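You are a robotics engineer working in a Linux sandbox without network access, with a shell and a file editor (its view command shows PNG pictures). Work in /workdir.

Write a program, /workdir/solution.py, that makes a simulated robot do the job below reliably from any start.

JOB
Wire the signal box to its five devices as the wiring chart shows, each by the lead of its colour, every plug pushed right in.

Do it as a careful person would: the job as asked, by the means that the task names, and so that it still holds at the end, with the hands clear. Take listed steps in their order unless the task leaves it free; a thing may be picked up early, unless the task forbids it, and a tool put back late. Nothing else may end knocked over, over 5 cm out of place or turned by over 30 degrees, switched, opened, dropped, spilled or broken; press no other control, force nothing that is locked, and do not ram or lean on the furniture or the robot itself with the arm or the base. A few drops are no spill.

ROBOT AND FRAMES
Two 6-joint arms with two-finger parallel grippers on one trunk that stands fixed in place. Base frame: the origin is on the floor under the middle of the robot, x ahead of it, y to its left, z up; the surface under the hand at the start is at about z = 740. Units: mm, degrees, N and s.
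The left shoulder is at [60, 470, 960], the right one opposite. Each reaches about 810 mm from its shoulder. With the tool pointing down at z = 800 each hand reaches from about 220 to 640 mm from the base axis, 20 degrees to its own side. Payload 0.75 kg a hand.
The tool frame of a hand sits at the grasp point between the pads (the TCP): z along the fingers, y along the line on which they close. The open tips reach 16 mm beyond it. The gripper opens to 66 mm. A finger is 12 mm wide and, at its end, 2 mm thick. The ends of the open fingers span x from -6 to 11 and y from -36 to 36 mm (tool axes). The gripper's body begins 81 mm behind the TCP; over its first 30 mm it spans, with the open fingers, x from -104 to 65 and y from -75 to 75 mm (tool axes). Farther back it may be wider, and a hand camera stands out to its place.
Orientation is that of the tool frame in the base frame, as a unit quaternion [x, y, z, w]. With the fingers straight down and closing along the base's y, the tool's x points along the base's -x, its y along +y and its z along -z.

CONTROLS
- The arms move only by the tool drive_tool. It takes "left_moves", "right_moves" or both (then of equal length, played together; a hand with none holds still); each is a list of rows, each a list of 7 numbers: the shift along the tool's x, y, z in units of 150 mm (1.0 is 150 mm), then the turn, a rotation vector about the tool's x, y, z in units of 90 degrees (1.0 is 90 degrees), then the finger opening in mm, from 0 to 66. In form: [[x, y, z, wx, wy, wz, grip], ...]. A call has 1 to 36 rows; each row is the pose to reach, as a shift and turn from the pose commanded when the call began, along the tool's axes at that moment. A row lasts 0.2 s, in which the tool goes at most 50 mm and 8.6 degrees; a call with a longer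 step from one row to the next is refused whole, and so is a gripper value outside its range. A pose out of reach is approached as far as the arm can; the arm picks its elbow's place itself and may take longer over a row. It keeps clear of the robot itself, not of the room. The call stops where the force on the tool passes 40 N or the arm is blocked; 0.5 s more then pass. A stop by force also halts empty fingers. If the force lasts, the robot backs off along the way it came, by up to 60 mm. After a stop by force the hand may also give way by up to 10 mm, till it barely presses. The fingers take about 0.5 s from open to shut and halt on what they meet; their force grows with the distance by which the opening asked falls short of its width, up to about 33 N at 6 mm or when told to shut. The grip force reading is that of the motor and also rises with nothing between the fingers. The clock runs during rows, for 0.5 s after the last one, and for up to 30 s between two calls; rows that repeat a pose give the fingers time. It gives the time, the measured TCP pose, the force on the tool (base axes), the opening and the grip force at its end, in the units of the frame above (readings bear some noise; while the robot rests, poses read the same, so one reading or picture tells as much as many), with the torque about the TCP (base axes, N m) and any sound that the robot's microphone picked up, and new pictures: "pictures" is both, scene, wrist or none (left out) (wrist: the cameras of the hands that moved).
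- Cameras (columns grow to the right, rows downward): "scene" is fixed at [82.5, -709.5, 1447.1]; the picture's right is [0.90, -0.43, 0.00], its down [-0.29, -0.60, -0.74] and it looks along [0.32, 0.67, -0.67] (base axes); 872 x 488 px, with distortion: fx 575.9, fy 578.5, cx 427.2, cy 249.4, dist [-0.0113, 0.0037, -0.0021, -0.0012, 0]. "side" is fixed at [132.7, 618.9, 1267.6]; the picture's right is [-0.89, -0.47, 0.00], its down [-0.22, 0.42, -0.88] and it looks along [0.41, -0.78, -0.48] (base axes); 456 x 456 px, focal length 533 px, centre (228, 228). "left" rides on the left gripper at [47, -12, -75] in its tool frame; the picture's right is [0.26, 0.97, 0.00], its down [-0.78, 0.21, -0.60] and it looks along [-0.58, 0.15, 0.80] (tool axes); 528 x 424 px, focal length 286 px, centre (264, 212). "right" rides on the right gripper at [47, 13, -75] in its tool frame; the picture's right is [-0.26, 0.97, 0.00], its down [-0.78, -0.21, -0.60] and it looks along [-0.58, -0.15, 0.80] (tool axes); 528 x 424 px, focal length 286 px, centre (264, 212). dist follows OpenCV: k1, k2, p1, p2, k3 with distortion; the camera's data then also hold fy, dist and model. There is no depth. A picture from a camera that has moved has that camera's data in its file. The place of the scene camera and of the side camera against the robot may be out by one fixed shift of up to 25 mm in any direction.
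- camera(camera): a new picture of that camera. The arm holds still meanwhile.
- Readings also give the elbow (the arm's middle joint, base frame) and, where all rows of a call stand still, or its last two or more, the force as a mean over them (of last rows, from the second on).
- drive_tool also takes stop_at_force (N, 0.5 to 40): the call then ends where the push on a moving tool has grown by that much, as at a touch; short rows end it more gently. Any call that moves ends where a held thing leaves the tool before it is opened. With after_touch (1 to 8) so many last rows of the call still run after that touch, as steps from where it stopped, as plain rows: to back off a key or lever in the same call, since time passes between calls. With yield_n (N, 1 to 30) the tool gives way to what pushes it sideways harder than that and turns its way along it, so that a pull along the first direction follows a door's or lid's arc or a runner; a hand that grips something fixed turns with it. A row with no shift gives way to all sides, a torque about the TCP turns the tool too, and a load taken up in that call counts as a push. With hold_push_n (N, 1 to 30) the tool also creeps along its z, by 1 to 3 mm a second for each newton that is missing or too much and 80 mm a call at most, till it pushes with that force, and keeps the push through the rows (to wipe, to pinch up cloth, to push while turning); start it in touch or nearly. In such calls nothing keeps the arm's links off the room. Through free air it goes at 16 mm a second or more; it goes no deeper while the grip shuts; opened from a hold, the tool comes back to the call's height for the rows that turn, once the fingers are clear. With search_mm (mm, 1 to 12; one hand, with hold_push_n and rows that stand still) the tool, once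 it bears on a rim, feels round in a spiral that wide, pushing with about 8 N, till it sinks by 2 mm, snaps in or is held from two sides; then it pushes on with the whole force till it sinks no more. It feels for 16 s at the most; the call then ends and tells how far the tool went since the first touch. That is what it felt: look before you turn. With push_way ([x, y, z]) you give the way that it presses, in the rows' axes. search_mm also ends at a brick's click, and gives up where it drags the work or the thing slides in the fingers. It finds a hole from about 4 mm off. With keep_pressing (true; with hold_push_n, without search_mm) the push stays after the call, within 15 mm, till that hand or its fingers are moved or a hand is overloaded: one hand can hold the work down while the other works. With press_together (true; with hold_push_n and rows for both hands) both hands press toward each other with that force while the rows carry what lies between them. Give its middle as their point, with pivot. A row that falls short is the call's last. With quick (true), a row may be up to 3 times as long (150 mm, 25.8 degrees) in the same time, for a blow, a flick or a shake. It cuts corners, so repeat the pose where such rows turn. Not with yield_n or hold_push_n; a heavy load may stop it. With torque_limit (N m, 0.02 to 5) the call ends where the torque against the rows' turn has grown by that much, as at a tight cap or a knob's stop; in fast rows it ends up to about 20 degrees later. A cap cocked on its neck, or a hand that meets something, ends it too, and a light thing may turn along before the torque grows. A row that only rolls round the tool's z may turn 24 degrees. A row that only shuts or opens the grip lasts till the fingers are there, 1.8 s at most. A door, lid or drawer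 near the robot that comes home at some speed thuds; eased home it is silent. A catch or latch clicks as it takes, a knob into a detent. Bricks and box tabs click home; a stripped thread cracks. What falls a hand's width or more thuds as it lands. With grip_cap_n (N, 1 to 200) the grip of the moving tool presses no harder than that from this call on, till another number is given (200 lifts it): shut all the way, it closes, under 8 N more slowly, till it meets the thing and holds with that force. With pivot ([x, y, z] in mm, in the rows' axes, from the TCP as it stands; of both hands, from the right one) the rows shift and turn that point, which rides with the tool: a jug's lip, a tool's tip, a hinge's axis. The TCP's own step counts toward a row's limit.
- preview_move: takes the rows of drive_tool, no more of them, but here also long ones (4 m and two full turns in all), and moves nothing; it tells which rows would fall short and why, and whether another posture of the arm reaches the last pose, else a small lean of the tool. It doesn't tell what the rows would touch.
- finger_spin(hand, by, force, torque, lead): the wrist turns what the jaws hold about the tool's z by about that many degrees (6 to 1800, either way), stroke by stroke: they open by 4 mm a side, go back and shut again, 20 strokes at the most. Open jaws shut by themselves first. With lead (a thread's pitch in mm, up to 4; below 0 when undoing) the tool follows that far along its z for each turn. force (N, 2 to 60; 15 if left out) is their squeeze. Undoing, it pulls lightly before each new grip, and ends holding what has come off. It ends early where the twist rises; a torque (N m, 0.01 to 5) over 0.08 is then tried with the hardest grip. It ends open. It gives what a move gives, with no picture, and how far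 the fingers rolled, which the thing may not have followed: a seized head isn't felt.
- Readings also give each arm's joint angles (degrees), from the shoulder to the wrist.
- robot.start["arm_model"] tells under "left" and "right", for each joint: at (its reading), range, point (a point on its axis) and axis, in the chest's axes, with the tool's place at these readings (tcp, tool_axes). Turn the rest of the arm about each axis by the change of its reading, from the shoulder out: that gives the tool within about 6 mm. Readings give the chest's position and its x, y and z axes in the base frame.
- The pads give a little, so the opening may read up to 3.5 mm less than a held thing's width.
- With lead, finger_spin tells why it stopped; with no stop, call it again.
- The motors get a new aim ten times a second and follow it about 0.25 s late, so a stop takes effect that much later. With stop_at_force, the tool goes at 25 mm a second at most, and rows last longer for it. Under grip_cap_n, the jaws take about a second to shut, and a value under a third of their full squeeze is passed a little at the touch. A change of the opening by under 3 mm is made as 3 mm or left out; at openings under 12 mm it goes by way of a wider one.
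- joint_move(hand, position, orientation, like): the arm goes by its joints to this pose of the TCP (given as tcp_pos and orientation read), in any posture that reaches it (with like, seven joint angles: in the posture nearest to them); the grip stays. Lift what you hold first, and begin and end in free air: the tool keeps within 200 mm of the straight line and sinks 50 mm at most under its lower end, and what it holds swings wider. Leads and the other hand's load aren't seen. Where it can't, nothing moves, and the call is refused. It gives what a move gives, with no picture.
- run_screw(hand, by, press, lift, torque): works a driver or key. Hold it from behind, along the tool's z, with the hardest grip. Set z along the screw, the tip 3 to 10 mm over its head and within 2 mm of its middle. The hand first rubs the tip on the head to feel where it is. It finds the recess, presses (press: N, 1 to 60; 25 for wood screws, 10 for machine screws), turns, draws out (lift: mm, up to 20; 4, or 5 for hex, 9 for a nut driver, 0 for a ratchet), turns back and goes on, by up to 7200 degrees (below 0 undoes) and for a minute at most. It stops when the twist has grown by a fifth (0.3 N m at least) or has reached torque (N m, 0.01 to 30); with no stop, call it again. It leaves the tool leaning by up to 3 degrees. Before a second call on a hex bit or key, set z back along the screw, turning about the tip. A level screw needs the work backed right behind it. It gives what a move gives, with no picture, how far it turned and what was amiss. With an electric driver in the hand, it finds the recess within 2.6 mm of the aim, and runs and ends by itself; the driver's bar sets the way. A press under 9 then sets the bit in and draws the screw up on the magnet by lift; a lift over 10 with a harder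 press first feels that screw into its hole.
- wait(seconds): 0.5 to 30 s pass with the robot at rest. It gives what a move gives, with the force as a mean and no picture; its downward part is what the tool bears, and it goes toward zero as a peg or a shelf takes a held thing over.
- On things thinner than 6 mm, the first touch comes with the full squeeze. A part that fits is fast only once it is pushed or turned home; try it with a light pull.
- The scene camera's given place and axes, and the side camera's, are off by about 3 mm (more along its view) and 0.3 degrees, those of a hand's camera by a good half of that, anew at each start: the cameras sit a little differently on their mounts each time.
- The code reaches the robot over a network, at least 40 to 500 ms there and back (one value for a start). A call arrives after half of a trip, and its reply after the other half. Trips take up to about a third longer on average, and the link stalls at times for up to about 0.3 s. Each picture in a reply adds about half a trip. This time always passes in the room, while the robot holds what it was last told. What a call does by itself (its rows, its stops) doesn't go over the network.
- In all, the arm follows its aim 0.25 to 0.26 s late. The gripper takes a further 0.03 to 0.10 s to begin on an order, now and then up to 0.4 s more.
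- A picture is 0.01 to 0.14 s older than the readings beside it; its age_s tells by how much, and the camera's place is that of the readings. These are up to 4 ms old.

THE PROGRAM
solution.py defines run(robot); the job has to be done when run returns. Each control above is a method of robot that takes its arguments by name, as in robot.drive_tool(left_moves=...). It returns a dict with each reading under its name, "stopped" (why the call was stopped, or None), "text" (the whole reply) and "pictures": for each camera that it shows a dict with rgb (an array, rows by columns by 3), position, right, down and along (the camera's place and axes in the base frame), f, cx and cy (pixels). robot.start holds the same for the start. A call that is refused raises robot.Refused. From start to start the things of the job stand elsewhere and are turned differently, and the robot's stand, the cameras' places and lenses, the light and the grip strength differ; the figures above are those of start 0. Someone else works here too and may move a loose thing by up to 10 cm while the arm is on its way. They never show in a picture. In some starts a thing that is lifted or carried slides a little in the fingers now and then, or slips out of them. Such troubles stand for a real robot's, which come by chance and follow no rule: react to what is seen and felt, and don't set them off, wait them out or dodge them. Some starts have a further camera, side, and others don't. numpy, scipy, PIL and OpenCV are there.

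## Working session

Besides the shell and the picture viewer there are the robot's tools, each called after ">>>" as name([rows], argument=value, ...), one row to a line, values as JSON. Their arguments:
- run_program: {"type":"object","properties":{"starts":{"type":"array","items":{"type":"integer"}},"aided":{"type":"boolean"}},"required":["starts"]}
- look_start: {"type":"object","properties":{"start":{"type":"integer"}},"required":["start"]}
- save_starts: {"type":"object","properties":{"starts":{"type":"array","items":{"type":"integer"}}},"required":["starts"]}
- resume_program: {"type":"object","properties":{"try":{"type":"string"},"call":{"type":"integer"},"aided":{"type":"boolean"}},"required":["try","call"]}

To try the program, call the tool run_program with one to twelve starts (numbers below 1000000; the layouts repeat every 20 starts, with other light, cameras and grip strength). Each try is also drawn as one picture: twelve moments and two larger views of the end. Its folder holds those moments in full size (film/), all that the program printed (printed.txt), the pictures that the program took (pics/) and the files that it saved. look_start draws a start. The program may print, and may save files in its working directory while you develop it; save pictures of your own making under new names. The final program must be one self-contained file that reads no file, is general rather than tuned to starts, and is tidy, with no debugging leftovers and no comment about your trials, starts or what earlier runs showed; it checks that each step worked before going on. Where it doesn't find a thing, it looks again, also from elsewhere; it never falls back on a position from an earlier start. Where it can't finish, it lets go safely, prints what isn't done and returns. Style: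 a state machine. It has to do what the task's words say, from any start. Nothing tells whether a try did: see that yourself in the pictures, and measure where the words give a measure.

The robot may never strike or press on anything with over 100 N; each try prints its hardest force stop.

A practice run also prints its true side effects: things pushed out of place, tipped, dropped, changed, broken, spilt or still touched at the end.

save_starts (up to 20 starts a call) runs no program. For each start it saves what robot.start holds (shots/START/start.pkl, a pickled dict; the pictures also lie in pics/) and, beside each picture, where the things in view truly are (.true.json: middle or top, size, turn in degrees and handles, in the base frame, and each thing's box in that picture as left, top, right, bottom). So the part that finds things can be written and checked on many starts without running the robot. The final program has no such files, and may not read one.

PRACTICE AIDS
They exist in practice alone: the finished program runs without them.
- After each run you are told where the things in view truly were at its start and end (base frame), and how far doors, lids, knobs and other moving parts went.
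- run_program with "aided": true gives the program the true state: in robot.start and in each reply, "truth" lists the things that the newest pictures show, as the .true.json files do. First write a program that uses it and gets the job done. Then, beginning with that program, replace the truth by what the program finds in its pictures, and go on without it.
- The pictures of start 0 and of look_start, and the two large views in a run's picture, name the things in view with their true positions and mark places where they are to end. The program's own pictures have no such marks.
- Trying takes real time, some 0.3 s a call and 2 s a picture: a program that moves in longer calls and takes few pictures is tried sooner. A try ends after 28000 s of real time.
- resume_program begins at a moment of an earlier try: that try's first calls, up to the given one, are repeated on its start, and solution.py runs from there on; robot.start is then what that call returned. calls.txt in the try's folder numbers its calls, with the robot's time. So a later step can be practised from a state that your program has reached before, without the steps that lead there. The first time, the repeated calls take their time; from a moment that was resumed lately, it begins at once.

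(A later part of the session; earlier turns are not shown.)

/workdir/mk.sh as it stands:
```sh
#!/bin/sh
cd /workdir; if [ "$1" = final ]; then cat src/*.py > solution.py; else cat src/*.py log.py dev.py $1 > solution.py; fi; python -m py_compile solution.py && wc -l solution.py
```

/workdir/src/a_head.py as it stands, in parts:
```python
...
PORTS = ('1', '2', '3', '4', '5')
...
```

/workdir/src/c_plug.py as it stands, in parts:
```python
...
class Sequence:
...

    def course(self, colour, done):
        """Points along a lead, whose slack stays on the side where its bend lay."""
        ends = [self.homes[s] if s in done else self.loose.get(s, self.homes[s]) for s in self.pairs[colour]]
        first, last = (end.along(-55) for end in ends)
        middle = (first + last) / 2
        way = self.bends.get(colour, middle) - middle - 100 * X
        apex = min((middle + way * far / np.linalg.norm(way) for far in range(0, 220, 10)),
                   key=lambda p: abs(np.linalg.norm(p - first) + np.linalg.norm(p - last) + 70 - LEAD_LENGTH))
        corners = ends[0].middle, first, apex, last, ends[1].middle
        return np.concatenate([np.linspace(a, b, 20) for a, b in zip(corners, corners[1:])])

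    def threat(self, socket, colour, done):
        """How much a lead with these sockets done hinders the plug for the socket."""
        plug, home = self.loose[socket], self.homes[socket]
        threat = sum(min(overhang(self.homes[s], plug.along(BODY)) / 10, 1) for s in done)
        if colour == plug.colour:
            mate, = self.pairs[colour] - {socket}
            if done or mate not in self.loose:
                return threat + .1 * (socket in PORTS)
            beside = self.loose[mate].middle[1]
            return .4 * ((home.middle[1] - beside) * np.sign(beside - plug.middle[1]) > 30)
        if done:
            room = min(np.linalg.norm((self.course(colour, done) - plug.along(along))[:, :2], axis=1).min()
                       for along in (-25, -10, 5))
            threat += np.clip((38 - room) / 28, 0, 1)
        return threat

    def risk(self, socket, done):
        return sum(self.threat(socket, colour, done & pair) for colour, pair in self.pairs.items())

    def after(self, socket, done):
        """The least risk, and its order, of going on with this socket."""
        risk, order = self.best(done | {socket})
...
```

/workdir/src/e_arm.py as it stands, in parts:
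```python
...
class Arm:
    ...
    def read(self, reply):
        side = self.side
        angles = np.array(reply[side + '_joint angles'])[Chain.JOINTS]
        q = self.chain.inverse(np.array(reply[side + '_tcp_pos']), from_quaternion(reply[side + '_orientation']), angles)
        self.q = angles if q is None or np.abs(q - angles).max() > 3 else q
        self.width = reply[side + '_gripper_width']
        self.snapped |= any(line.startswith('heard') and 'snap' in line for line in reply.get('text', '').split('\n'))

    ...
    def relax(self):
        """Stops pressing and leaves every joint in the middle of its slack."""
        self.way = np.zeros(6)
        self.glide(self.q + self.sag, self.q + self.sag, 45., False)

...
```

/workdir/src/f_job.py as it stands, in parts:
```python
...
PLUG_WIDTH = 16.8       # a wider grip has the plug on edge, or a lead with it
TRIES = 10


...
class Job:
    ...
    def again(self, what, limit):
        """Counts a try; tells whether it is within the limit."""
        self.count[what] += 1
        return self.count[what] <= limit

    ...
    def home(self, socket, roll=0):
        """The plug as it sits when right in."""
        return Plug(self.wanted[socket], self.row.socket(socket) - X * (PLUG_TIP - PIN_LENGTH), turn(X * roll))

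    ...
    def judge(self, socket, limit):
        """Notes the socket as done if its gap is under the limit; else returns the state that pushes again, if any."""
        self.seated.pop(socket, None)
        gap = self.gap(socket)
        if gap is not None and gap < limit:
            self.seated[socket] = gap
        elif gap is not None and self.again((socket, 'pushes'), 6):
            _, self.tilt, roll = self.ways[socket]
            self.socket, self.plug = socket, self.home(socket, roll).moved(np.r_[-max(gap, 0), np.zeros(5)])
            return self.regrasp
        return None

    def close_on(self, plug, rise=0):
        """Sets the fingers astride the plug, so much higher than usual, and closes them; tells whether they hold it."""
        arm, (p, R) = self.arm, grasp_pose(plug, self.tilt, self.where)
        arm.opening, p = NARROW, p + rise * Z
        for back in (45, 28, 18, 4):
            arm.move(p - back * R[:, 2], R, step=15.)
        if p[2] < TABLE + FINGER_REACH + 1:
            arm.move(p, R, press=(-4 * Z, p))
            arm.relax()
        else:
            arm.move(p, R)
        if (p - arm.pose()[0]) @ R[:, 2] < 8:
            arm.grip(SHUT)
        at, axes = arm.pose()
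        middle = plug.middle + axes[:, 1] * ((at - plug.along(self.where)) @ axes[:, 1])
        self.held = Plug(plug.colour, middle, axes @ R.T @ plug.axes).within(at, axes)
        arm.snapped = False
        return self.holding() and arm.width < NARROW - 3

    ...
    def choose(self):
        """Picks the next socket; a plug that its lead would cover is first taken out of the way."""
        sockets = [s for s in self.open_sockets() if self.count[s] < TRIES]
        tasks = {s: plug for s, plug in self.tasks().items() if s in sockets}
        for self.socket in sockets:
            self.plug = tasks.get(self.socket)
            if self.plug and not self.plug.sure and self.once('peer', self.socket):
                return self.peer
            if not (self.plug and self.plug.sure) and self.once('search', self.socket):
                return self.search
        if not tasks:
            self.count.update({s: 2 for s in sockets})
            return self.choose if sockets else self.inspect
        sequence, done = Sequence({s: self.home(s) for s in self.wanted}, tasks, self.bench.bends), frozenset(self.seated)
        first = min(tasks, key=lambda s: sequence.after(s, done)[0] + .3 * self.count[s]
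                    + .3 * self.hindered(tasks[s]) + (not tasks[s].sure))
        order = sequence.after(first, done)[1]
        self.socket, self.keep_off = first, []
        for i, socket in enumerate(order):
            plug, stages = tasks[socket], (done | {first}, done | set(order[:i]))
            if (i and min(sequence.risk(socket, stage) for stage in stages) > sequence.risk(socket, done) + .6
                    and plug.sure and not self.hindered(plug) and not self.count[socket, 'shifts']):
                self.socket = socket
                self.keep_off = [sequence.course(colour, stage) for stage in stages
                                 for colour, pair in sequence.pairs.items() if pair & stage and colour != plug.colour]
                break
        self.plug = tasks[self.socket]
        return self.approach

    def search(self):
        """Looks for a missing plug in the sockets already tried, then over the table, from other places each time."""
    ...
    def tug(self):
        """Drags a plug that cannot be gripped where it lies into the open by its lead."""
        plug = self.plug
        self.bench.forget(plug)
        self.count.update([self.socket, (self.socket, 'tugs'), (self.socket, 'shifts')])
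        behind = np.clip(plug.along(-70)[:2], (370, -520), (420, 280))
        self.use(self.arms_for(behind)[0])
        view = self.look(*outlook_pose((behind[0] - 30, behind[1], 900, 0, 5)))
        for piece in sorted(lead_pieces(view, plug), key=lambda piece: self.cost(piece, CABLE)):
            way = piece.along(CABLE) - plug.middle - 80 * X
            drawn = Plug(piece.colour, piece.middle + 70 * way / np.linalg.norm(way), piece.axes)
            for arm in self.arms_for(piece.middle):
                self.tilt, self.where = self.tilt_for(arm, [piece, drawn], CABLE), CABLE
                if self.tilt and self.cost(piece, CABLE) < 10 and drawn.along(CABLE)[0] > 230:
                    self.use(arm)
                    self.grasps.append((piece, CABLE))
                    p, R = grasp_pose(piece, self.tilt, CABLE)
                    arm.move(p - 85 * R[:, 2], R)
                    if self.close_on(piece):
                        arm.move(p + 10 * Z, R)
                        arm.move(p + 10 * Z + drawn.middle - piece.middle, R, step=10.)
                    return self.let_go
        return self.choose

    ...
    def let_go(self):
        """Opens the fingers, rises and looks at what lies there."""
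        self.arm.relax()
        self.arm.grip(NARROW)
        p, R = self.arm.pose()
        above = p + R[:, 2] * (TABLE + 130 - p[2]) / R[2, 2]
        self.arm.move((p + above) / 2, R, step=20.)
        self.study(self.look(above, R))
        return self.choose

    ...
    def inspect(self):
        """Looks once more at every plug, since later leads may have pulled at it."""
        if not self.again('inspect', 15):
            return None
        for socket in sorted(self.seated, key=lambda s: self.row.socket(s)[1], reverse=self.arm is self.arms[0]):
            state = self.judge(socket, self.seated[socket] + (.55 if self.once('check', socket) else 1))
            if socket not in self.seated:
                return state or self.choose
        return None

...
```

>>> run_program(starts=[1002,1000], aided=true)

```text
start 1002: the program ran to its end; ended at 560 s after 362 calls; force stops 0; side effects: none; picture: runs/025_start1002/film.png
truly, at the start (base frame, mm): green lead middle [290.0, 190.0, 743.0]; green plug middle [422.0, 167.0, 748.0], turned -114.0 degrees; green plug middle [396.0, 107.0, 748.0], turned -114.0 degrees; yellow lead middle [351.0, 26.0, 743.0]; yellow plug middle [476.0, 75.0, 748.0], turned -83.0 degrees; yellow plug middle [484.0, 9.0, 748.0], turned -83.0 degrees; blue lead middle [360.0, -271.0, 744.0]; blue plug middle [490.0, -245.0, 748.0], turned -93.0 degrees; blue plug middle [491.0, -302.0, 748.0], turned -90.0 degrees; orange lead middle [352.0, -210.0, 744.0]; orange plug middle [462.0, -132.0, 748.0], turned -68.0 degrees; orange plug middle [484.0, -192.0, 748.0], turned -69.0 degrees; red lead middle [370.0, -457.0, 743.0]; red plug middle [498.0, -417.0, 748.0], turned -87.0 degrees;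 red plug middle [502.0, -483.0, 748.0], turned -87.0 degrees
truly, at the end (base frame, mm): green lead middle [405.0, 10.0, 762.0]; green plug middle [533.0, 60.0, 782.0], turned -90.0 degrees; green plug middle [533.0, -39.0, 782.0], turned -92.0 degrees; yellow lead middle [425.0, 15.0, 761.0]; yellow plug middle [533.0, 150.0, 782.0], turned -90.0 degrees; yellow plug middle [533.0, -120.0, 782.0], turned -91.0 degrees; blue lead middle [414.0, -185.0, 762.0]; blue plug middle [533.0, -80.0, 782.0], turned -90.0 degrees; blue plug middle [533.0, -290.0, 782.0], turned -91.0 degrees; orange lead middle [410.0, -278.0, 759.0]; orange plug middle [533.0, -200.0, 782.0], turned -90.0 degrees; orange plug middle [533.0, -365.0, 782.0], turned -90.0 degrees; red lead middle [425.0, -301.0, 767.0]; red plug middle [533.0, -160.0, 782.0], turned -88.0 degrees; red plug middle [534.0, -440.0, 782.0], turned -90.0 degrees
END 10 363 calls

start 1000: the program ran to its end; ended at 795 s after 394 calls; force stops 0; side effects: none; picture: runs/025_start1000/film.png
truly, at the start (base frame, mm): green lead middle [378.0, 210.0, 743.0]; green plug middle [511.0, 233.0, 748.0], turned -94.0 degrees; green plug middle [506.0, 168.0, 748.0], turned -94.0 degrees; yellow lead middle [345.0, 32.0, 743.0]; yellow plug middle [479.0, 43.0, 748.0], turned -100.0 degrees; yellow plug middle [468.0, -22.0, 748.0], turned -100.0 degrees; blue lead middle [311.0, -230.0, 746.0]; blue plug middle [444.0, -255.0, 748.0], turned -113.0 degrees; blue plug middle [416.0, -314.0, 748.0], turned -113.0 degrees; orange lead middle [316.0, -207.0, 744.0]; orange plug middle [421.0, -122.0, 748.0], turned -65.0 degrees; orange plug middle [449.0, -186.0, 748.0], turned -64.0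 degrees; red lead middle [367.0, -372.0, 743.0]; red plug middle [500.0, -392.0, 748.0], turned -113.0 degrees; red plug middle [475.0, -453.0, 748.0], turned -113.0 degrees
truly, at the end (base frame, mm): green lead middle [406.0, 9.0, 763.0]; green plug middle [533.0, 60.0, 782.0], turned -90.0 degrees; green plug middle [533.0, -39.0, 782.0], turned -91.0 degrees; yellow lead middle [425.0, 13.0, 759.0]; yellow plug middle [533.0, 150.0, 782.0], turned -89.0 degrees; yellow plug middle [533.0, -120.0, 782.0], turned -90.0 degrees; blue lead middle [414.0, -187.0, 761.0]; blue plug middle [533.0, -80.0, 782.0], turned -89.0 degrees; blue plug middle [533.0, -290.0, 782.0], turned -90.0 degrees; orange lead middle [410.0, -279.0, 759.0]; orange plug middle [533.0, -200.0, 782.0], turned -90.0 degrees; orange plug middle [534.0, -365.0, 782.0], turned -90.0 degrees; red lead middle [425.0, -300.0, 766.0]; red plug middle [533.0, -160.0, 782.0], turned -89.0 degrees; red plug middle [533.0, -440.0, 782.0], turned -90.0 degrees
END 10 395 calls
```

```bash
cd /workdir; cp old/final_ctx8b.py solution.py; ls runs/024_start1002/pics | grep png | tr '\n' ' '; cat > sheet.py <<'E'
import sys,glob,cv2,numpy as np,os
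run,a,b=sys.argv[1],int(sys.argv[2]),int(sys.argv[3]); n=int(sys.argv[4]) if len(sys.argv)>4 else 5
F=[f for f in sorted(glob.glob('runs/%s/pics/*.png'%run)) if a<=int(os.path.basename(f).split('_')[0])<=b]
w=1900//n;h=w*424//528;T=[]
for f in F:
    im=cv2.resize(cv2.imread(f),(w,h),interpolation=cv2.INTER_AREA);cv2.putText(im,os.path.basename(f)[:-4],(4,16),0,.55,(255,255,255),2);T.append(im)
while len(T)%n: T.append(0*T[0])
cv2.imwrite('v/z.png',np.vstack([np.hstack(T[i:i+n]) for i in range(0,len(T),n)]));print(len(F))
E
```

```text
000_left.png 000_right.png 000_scene.png 000_side.png 001_left.png 002_left.png 004_left.png 007_right.png 008_right.png 010_right.png 011_right.png 013_right.png 015_right.png 029_right.png 030_right.png 046_right.png 047_right.png 061_right.png 062_right.png 079_right.png 082_left.png 096_left.png 097_left.png 109_left.png 111_right.png 124_right.png 125_right.png 137_right.png 138_right.png 139_right.png 140_right.png 142_right.png 143_right.png 156_right.png 157_right.png 181_right.png 182_right.png 197_right.png 198_right.png 200_right.png 212_right.png 213_right.png 226_right.png 227_right.png 239_right.png 240_right.png 253_right.png 254_right.png 268_right.png 270_left.png 282_left.png 283_left.png 303_left.png 304_left.png 316_left.png 317_left.png 332_left.png 333_left.png 349_left.png 351_right.png 364_right.png 365_right.png 380_right.png 381_right.png 382_right.png 383_right.png 394_right.png 396_right.png 408_right.png 409_right.png 410_right.png 411_right.png 412_right.png 413_right.png 415_right.png 416_right.png 428_right.png 429_right.png 430_right.png 431_right.png 432_right.png 434_right.png 435_right.png 436_right.png 437_right.png 438_right.png 439_right.png 440_right.png 441_right.png 442_right.png 443_right.png 459_right.png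 460_right.png 461_right.png 462_right.png 463_right.png 475_right.png 476_right.png 487_right.png 488_right.png 500_right.png 501_right.png 512_right.png 513_right.png 514_right.png 530_right.png 531_right.png 548_right.png 549_right.png 561_right.png 562_right.png 563_right.png 564_right.png 576_right.png 577_right.png 578_right.png 579_right.png 580_right.png 593_right.png 594_right.png 595_right.png 596_right.png 597_right.png 598_right.png 610_right.png 611_right.png 612_right.png 614_right.png 615_right.png 616_right.png 617_right.png 618_right.png 619_right.png 620_right.png 631_right.png 632_right.png 654_right.png 655_right.png 656_right.png 657_right.png 658_right.png 659_right.png 660_right.png 661_right.png 663_left.png 664_left.png 
```

```bash
cd /workdir; python sheet.py 024_start1002 10 215 5; cp v/z.png v/a.png; python sheet.py 024_start1002 351 443 6; cp v/z.png v/b.png;  python sheet.py 024_start1002 459 620 6; cp v/z.png v/c.png
```

```text
33
32
43
```

View /workdir/v/a.png

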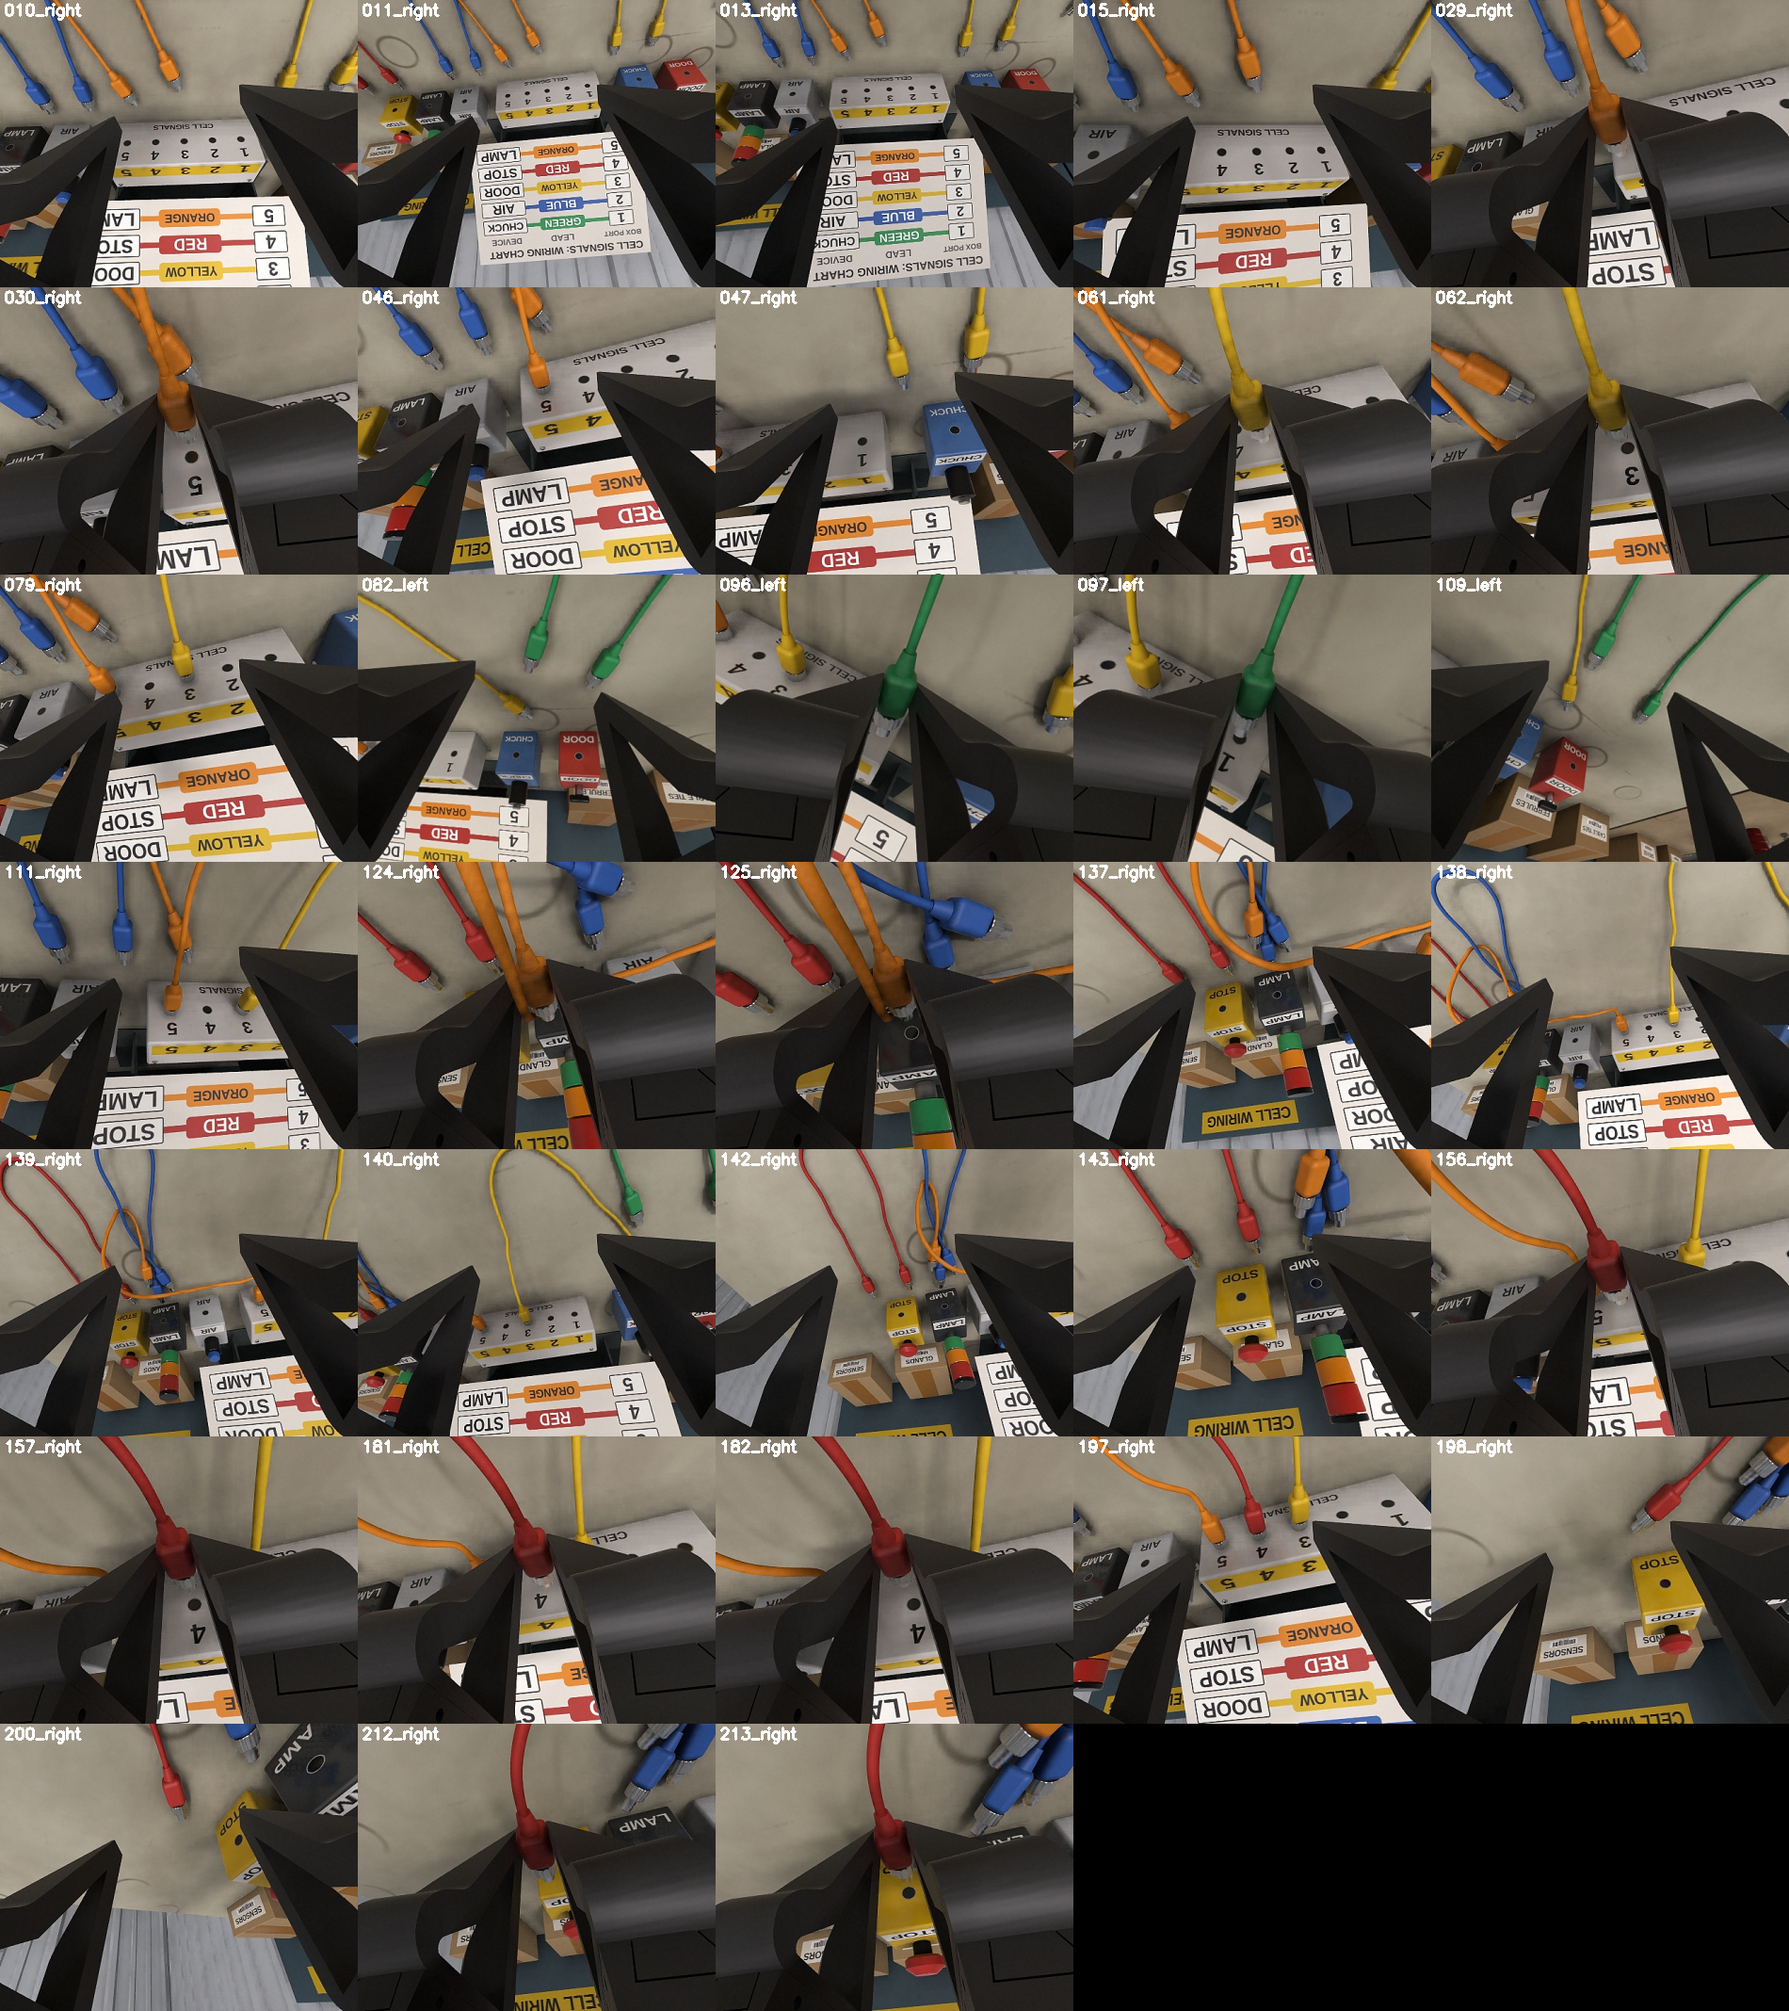

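View /workdir/v/b.png

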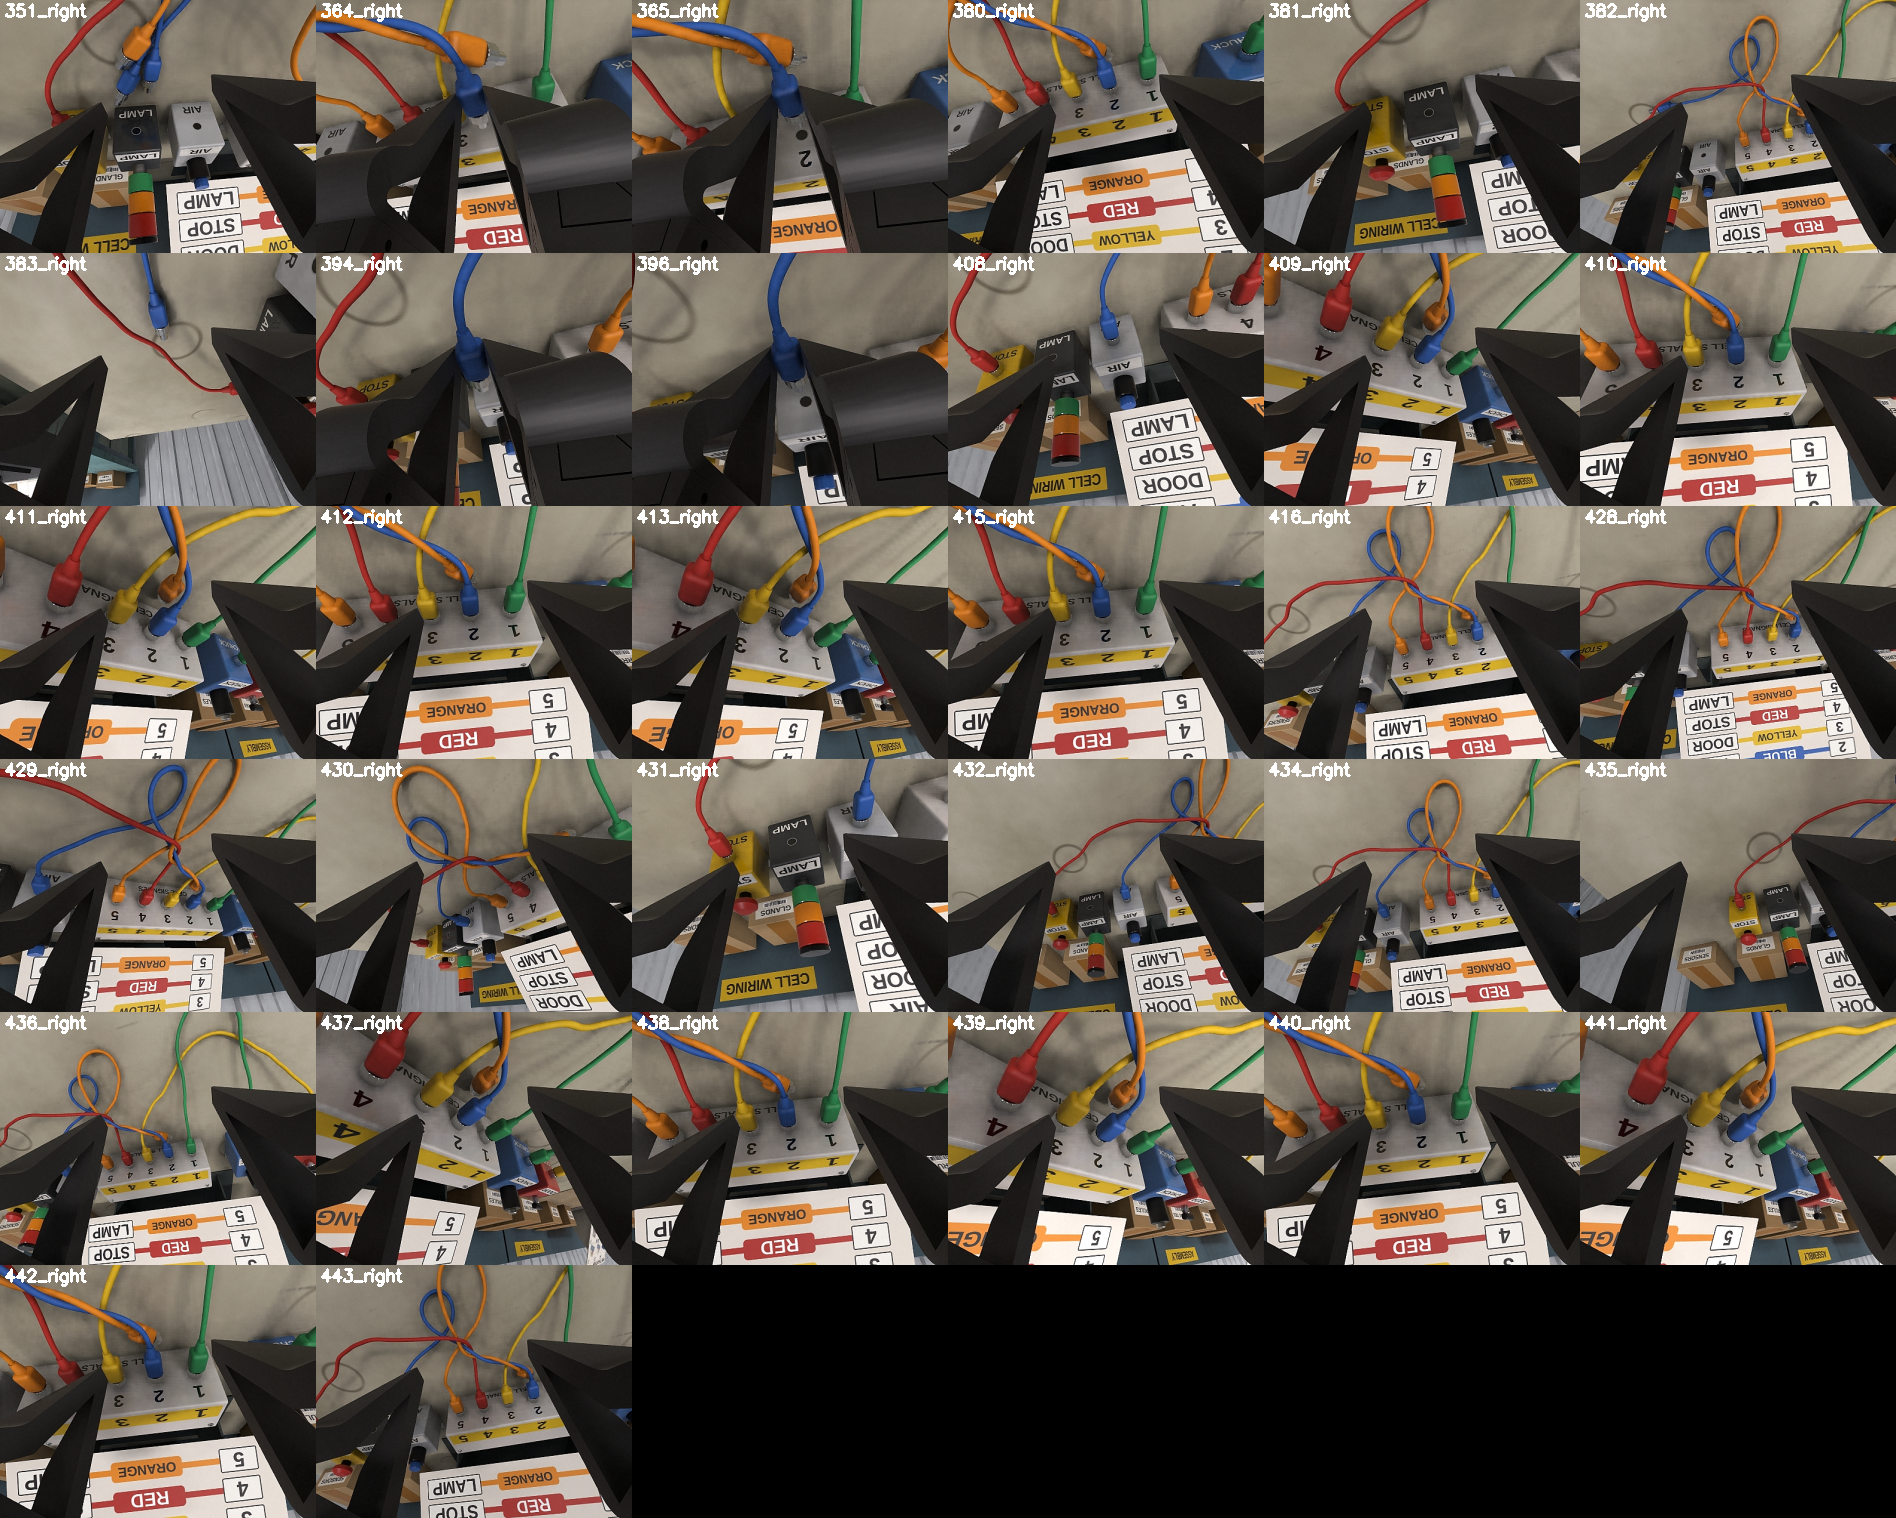

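View /workdir/v/c.png

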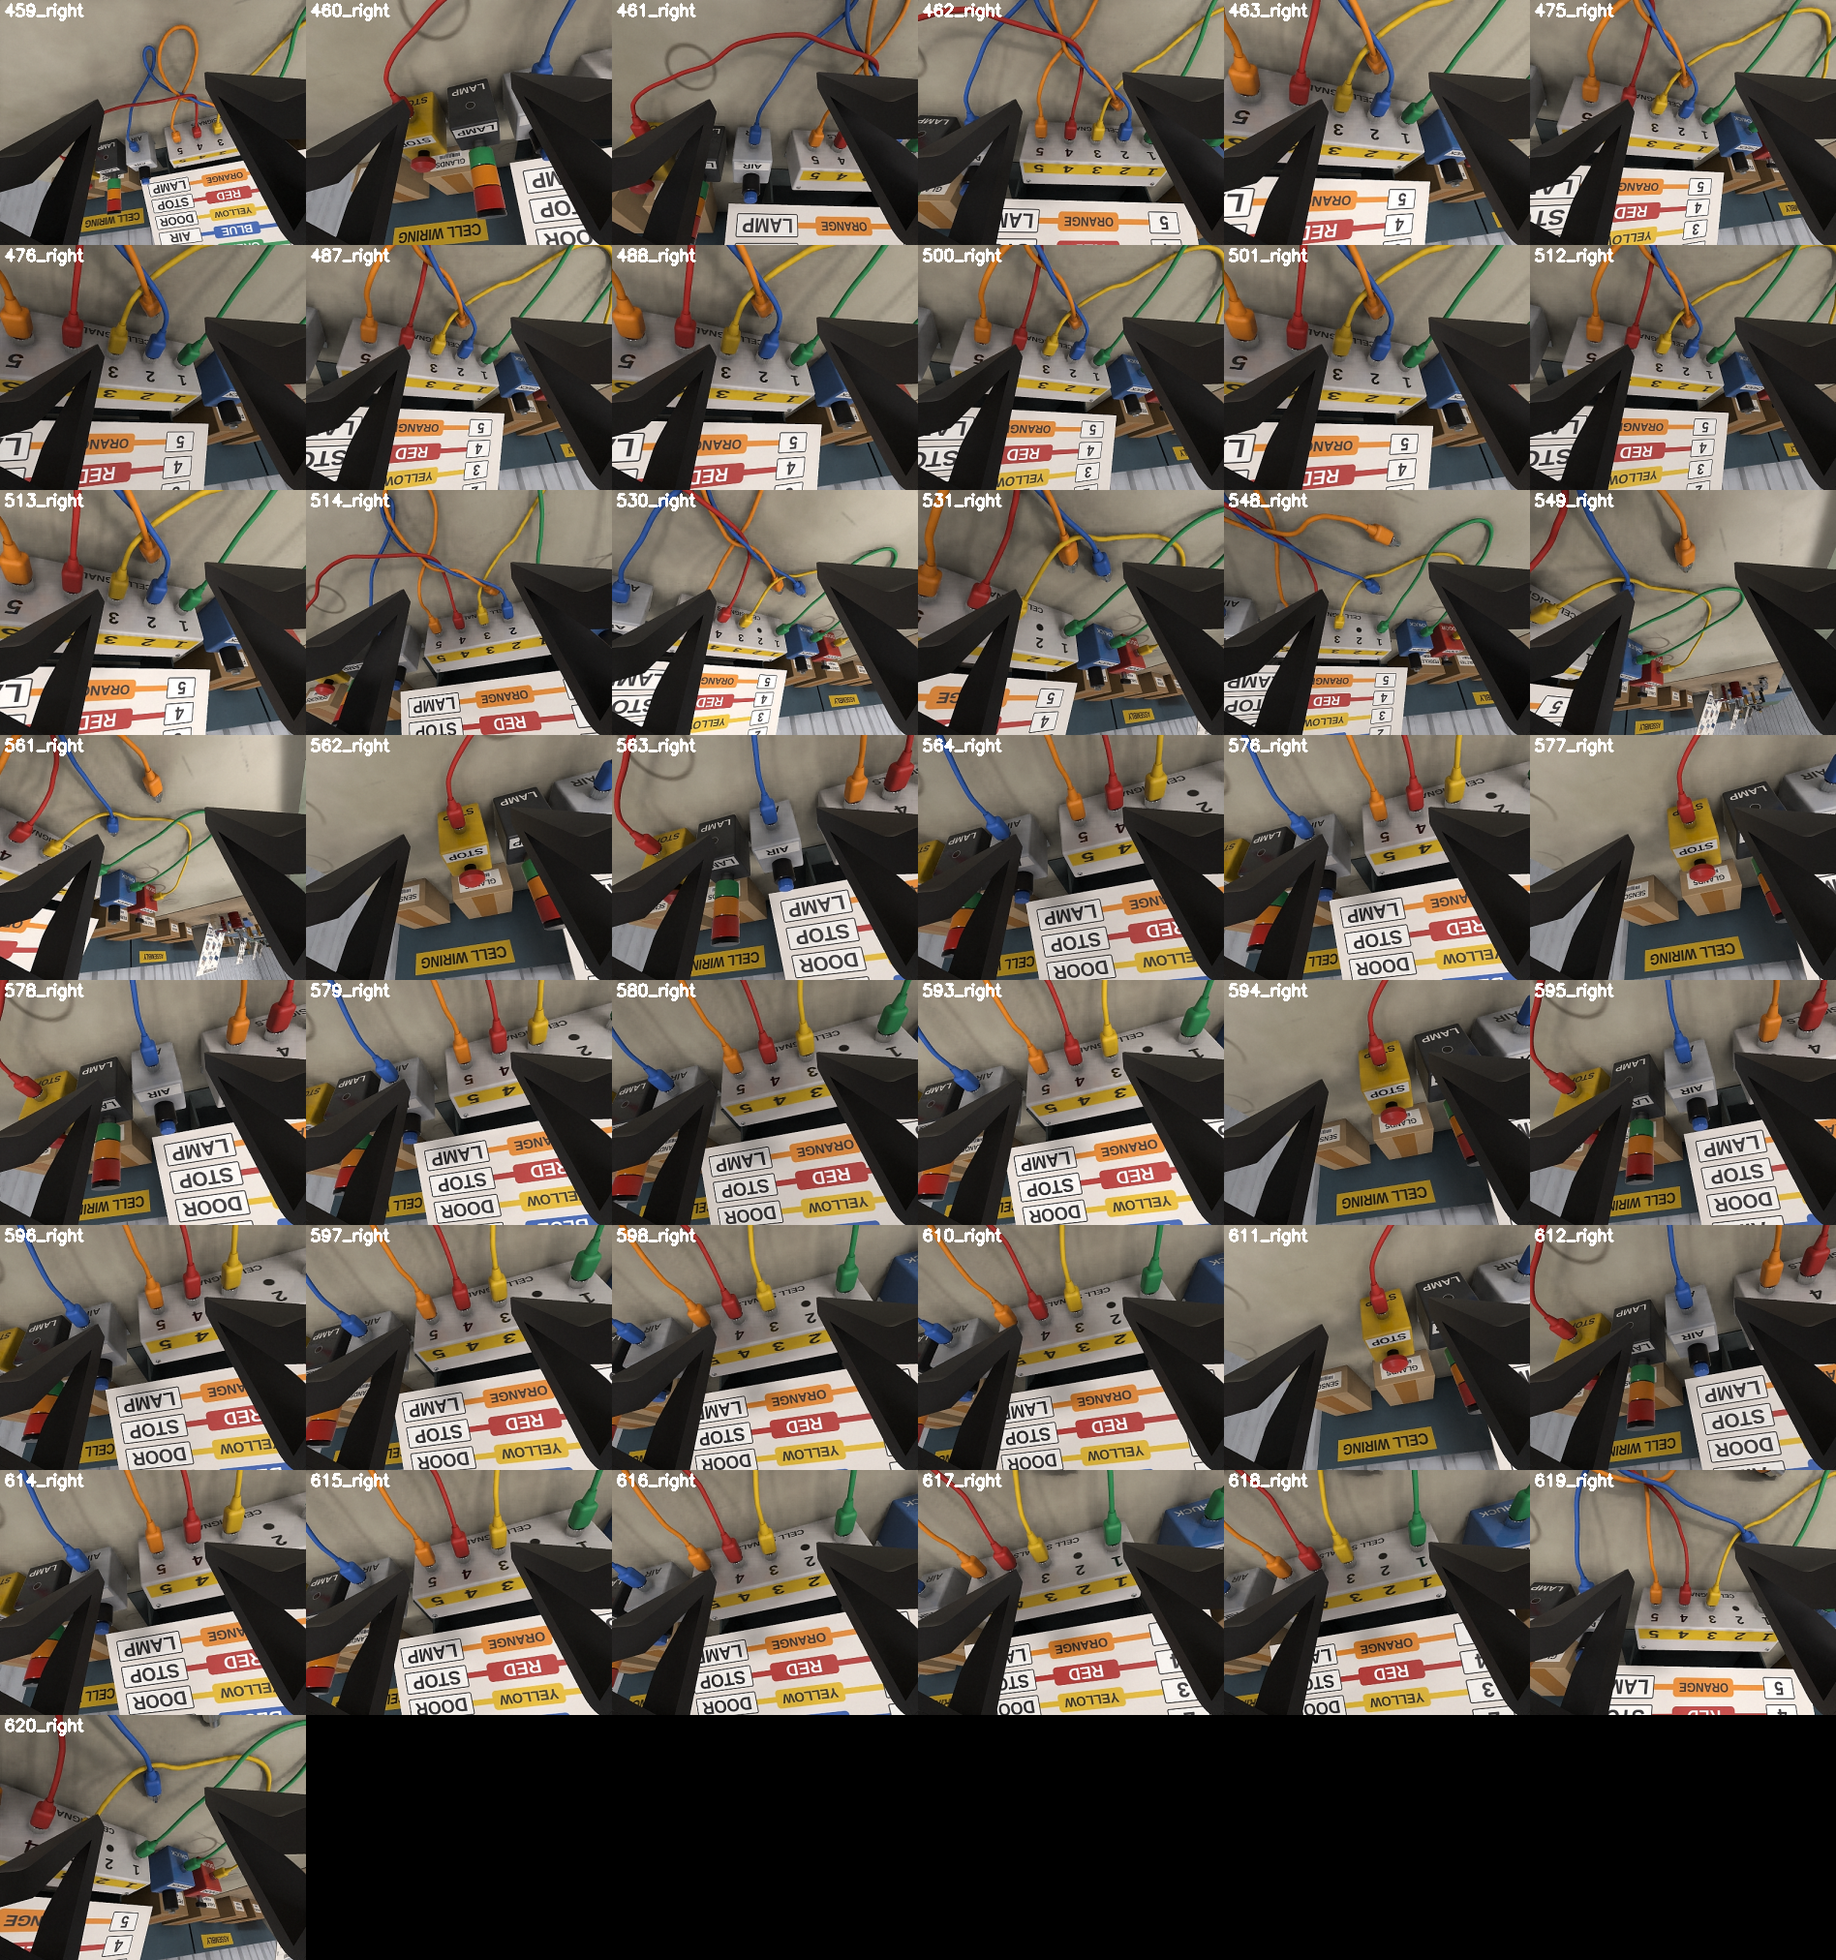

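```bash
cd /workdir; cat > own.py <<'E'
import glob,re,numpy as np
Y={'DOOR':150,'CHUCK':60,'1':-40,'2':-80,'3':-120,'4':-160,'5':-200,'AIR':-290,'LAMP':-365,'STOP':-440}
M={'1':'CHUCK','2':'AIR','3':'DOOR','4':'STOP','5':'LAMP'};M.update({v:k for k,v in list(M.items())})
tot=0
for d in sorted(glob.glob('runs/0[12]*/states.txt')):
    if d[5:8]<'015': continue
    S=open(d).read().split('\n');done=set();seen=set()
    for k,l in enumerate(S):
        m=re.match(r' +gap (\w+) (-?\d\S*)',l)
        if m: done.add(m.group(1))
        m=re.search(r'approach .*> plan  (\w+)->(\w+) \[ *(-?\d+) +(-?\d+)\] (-?\d+)',l)
        if m and M[m.group(2)] in done and m.group(2) not in seen:
            s=m.group(2);seen.add(s);tot+=1;x,y,h=map(int,m.groups()[2:]);u=np.array([np.cos(np.radians(h)),np.sin(np.radians(h))])
            P=[np.array([x,y])+a*u for a in(-25,-10,5)]
            room=min(np.hypot(p[0]-np.clip(p[0],403,500),p[1]-Y[M[s]]) for p in P)
            if room<25:
                nx=[re.sub(r'.*> (\w+).*',r'\1',t) for t in S[k+1:k+9] if '>' in t]
                print(d[5:-11],l[:3],s,x,y,h,'room %.0f'%room,re.search('pinch.*',l).group(0),nx[:7])
print(tot)
E
python own.py
```

```text
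019_start20 365 LAMP 515 -221 -1 room 21 pinch [ 0  0  0  0] ['grasp', 'lay_down', 'let_go', 'choose', 'approach', 'plan', 'grasp']
019_start22 143 LAMP 487 -191 26 room 2 pinch [  0  52  36  29] ['grasp', 'carry', 'aim', 'put_aside', 'lay_down', 'put_aside', 'lay_down']
019_start23  82 LAMP 468 -164 40 room 20 pinch [  0  45   0  35] ['grasp', 'carry', 'aim', 'feel', 'push', 'release', 'choose']
019_start29 270 1 509 50 10 room 12 pinch [  0   0  19   0] ['grasp', 'lay_down', 'let_go', 'choose', 'approach', 'plan', 'grasp']
020_start43  87 LAMP 470 -167 40 room 17 pinch [  3  38   0  34] ['grasp', 'carry', 'aim', 'put_aside', 'lay_down', 'let_go', 'choose']
022_start40 227 LAMP 517 -222 0 room 22 pinch [ 0  0  0  0] ['grasp', 'lay_down', 'let_go', 'choose', 'approach', 'plan', 'grasp']
022_start42 209 LAMP 519 -199 11 room 4 pinch [  4  63   0  31] ['grasp', 'lay_down', 'let_go', 'choose', 'approach', 'plan', 'grasp']
025_start1002 215 LAMP 518 -199 10 room 3 pinch [  1  63   2  56] ['tug', 'let_go', 'choose', 'approach', 'plan', 'grasp', 'carry']
270
```

```bash
cd /workdir; cat > ed.py <<'E'
def edit(p,*prs):
    s=open(p).read()
    for a,b in prs:
        assert s.count(a)==1,a
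        s=s.replace(a,b)
    open(p,'w').write(s)
E
python - <<'E'
from ed import edit
edit('src/c_plug.py',
('''    def course(self, colour, done):
        """Points along a lead, whose slack stays on the side where its bend lay."""
''','''    def course(self, socket, colour, done):
        """Points along a lead, whose slack stays on the side where its bend lay; of the socket's own, its far end only."""
        if socket in self.pairs[colour]:
            far_end = self.homes[self.mate(socket)]
            return np.linspace(far_end.middle, far_end.along(-130), 20)
'''),
('''    def course(self, socket''','''    def mate(self, socket):
        return min(self.pairs[self.homes[socket].colour] - {socket})

    def course(self, socket'''),
('''        if colour == plug.colour:
            mate, = self.pairs[colour] - {socket}
            if done or mate not in self.loose:
                return threat + .1 * (socket in PORTS)
            beside = self.loose[mate].middle[1]
            return .4 * ((home.middle[1] - beside) * np.sign(beside - plug.middle[1]) > 30)
        if done:
            room = min(np.linalg.norm((self.course(colour, done) - plug.along(along))[:, :2], axis=1).min()
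                       for along in (-25, -10, 5))
            threat += np.clip((38 - room) / 28, 0, 1)
        return threat
''','''        if done:
            room = min(np.linalg.norm((self.course(socket, colour, done) - plug.along(along))[:, :2], axis=1).min()
                       for along in (-25, -10, 5))
            threat += np.clip((38 - room) / 28, 0, 1)
        if colour != plug.colour:
            return threat
        if done or self.mate(socket) not in self.loose:
            return threat + .1 * (socket in PORTS)
        beside = self.loose[self.mate(socket)].middle[1]
        return .4 * ((home.middle[1] - beside) * np.sign(beside - plug.middle[1]) > 30)
'''))
edit('src/f_job.py',
('TRIES = 10\n','TRIES = 24              # for each socket\n'),
('''                self.keep_off = [sequence.course(colour, stage) for stage in stages
                                 for colour, pair in sequence.pairs.items() if pair & stage and colour != plug.colour]
''','''                self.keep_off = [sequence.course(socket, colour, stage) for stage in stages
                                 for colour, pair in sequence.pairs.items() if pair & stage]
'''),
('''            self.seated[socket] = gap
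''','''            self.seated[socket], self.count[socket, 'pushes'] = gap, 0
'''),
('''    def close_on(self, plug, rise=0):''','''    def doubt_seated(self):
        """Has every seated plug pushed home again at the end, as a lead may have been pulled."""
        self.seated = dict.fromkeys(self.seated, -np.inf)

    def close_on(self, plug, rise=0):'''),
('''                    if self.close_on(piece):
''','''                    if self.close_on(piece):
                        self.doubt_seated()
'''),
('''        self.arm.relax()
        if not self.wanted:''','''        self.doubt_seated()
        self.arm.relax()
        if not self.wanted:'''),
('''        if not self.again('inspect', 15):
            return None
        for socket in sorted(self.seated, key=lambda s: self.row.socket(s)[1], reverse=self.arm is self.arms[0]):
''','''        if not self.again('inspect', 40):
            return None
        side = np.sign(self.arm.chain.points[1, 1])
        for socket in sorted(self.seated, key=lambda s: (self.seated[s] > -np.inf, -side * self.row.socket(s)[1])):
'''))
E
grep -n "pushes" src/f_job.py; ./mk.sh
```

```text
189:        """Notes the socket as done if its gap is under the limit; else returns the state that pushes again, if any."""
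193:            self.seated[socket], self.count[socket, 'pushes'] = gap, 0
194:        elif gap is not None and self.again((socket, 'pushes'), 6):
426:        self.count['aims'] = self.count[self.socket, 'pushes'] = 0
494:        pushes = self.count[self.socket, 'pushes']
495:        if not self.arm.snapped and pushes > 2:
497:        return self.release if self.arm.snapped or self.inserted() or pushes or self.count['aims'] > 1 else self.aim
506:        pushes = self.count[self.socket, 'pushes']
507:        limit = -np.inf if self.socket not in self.latched and pushes < 2 else 1 if pushes else .2
515:        self.arm.snapped = (self.socket in self.latched and self.count[self.socket, 'pushes'] == 1
1535 solution.py
```

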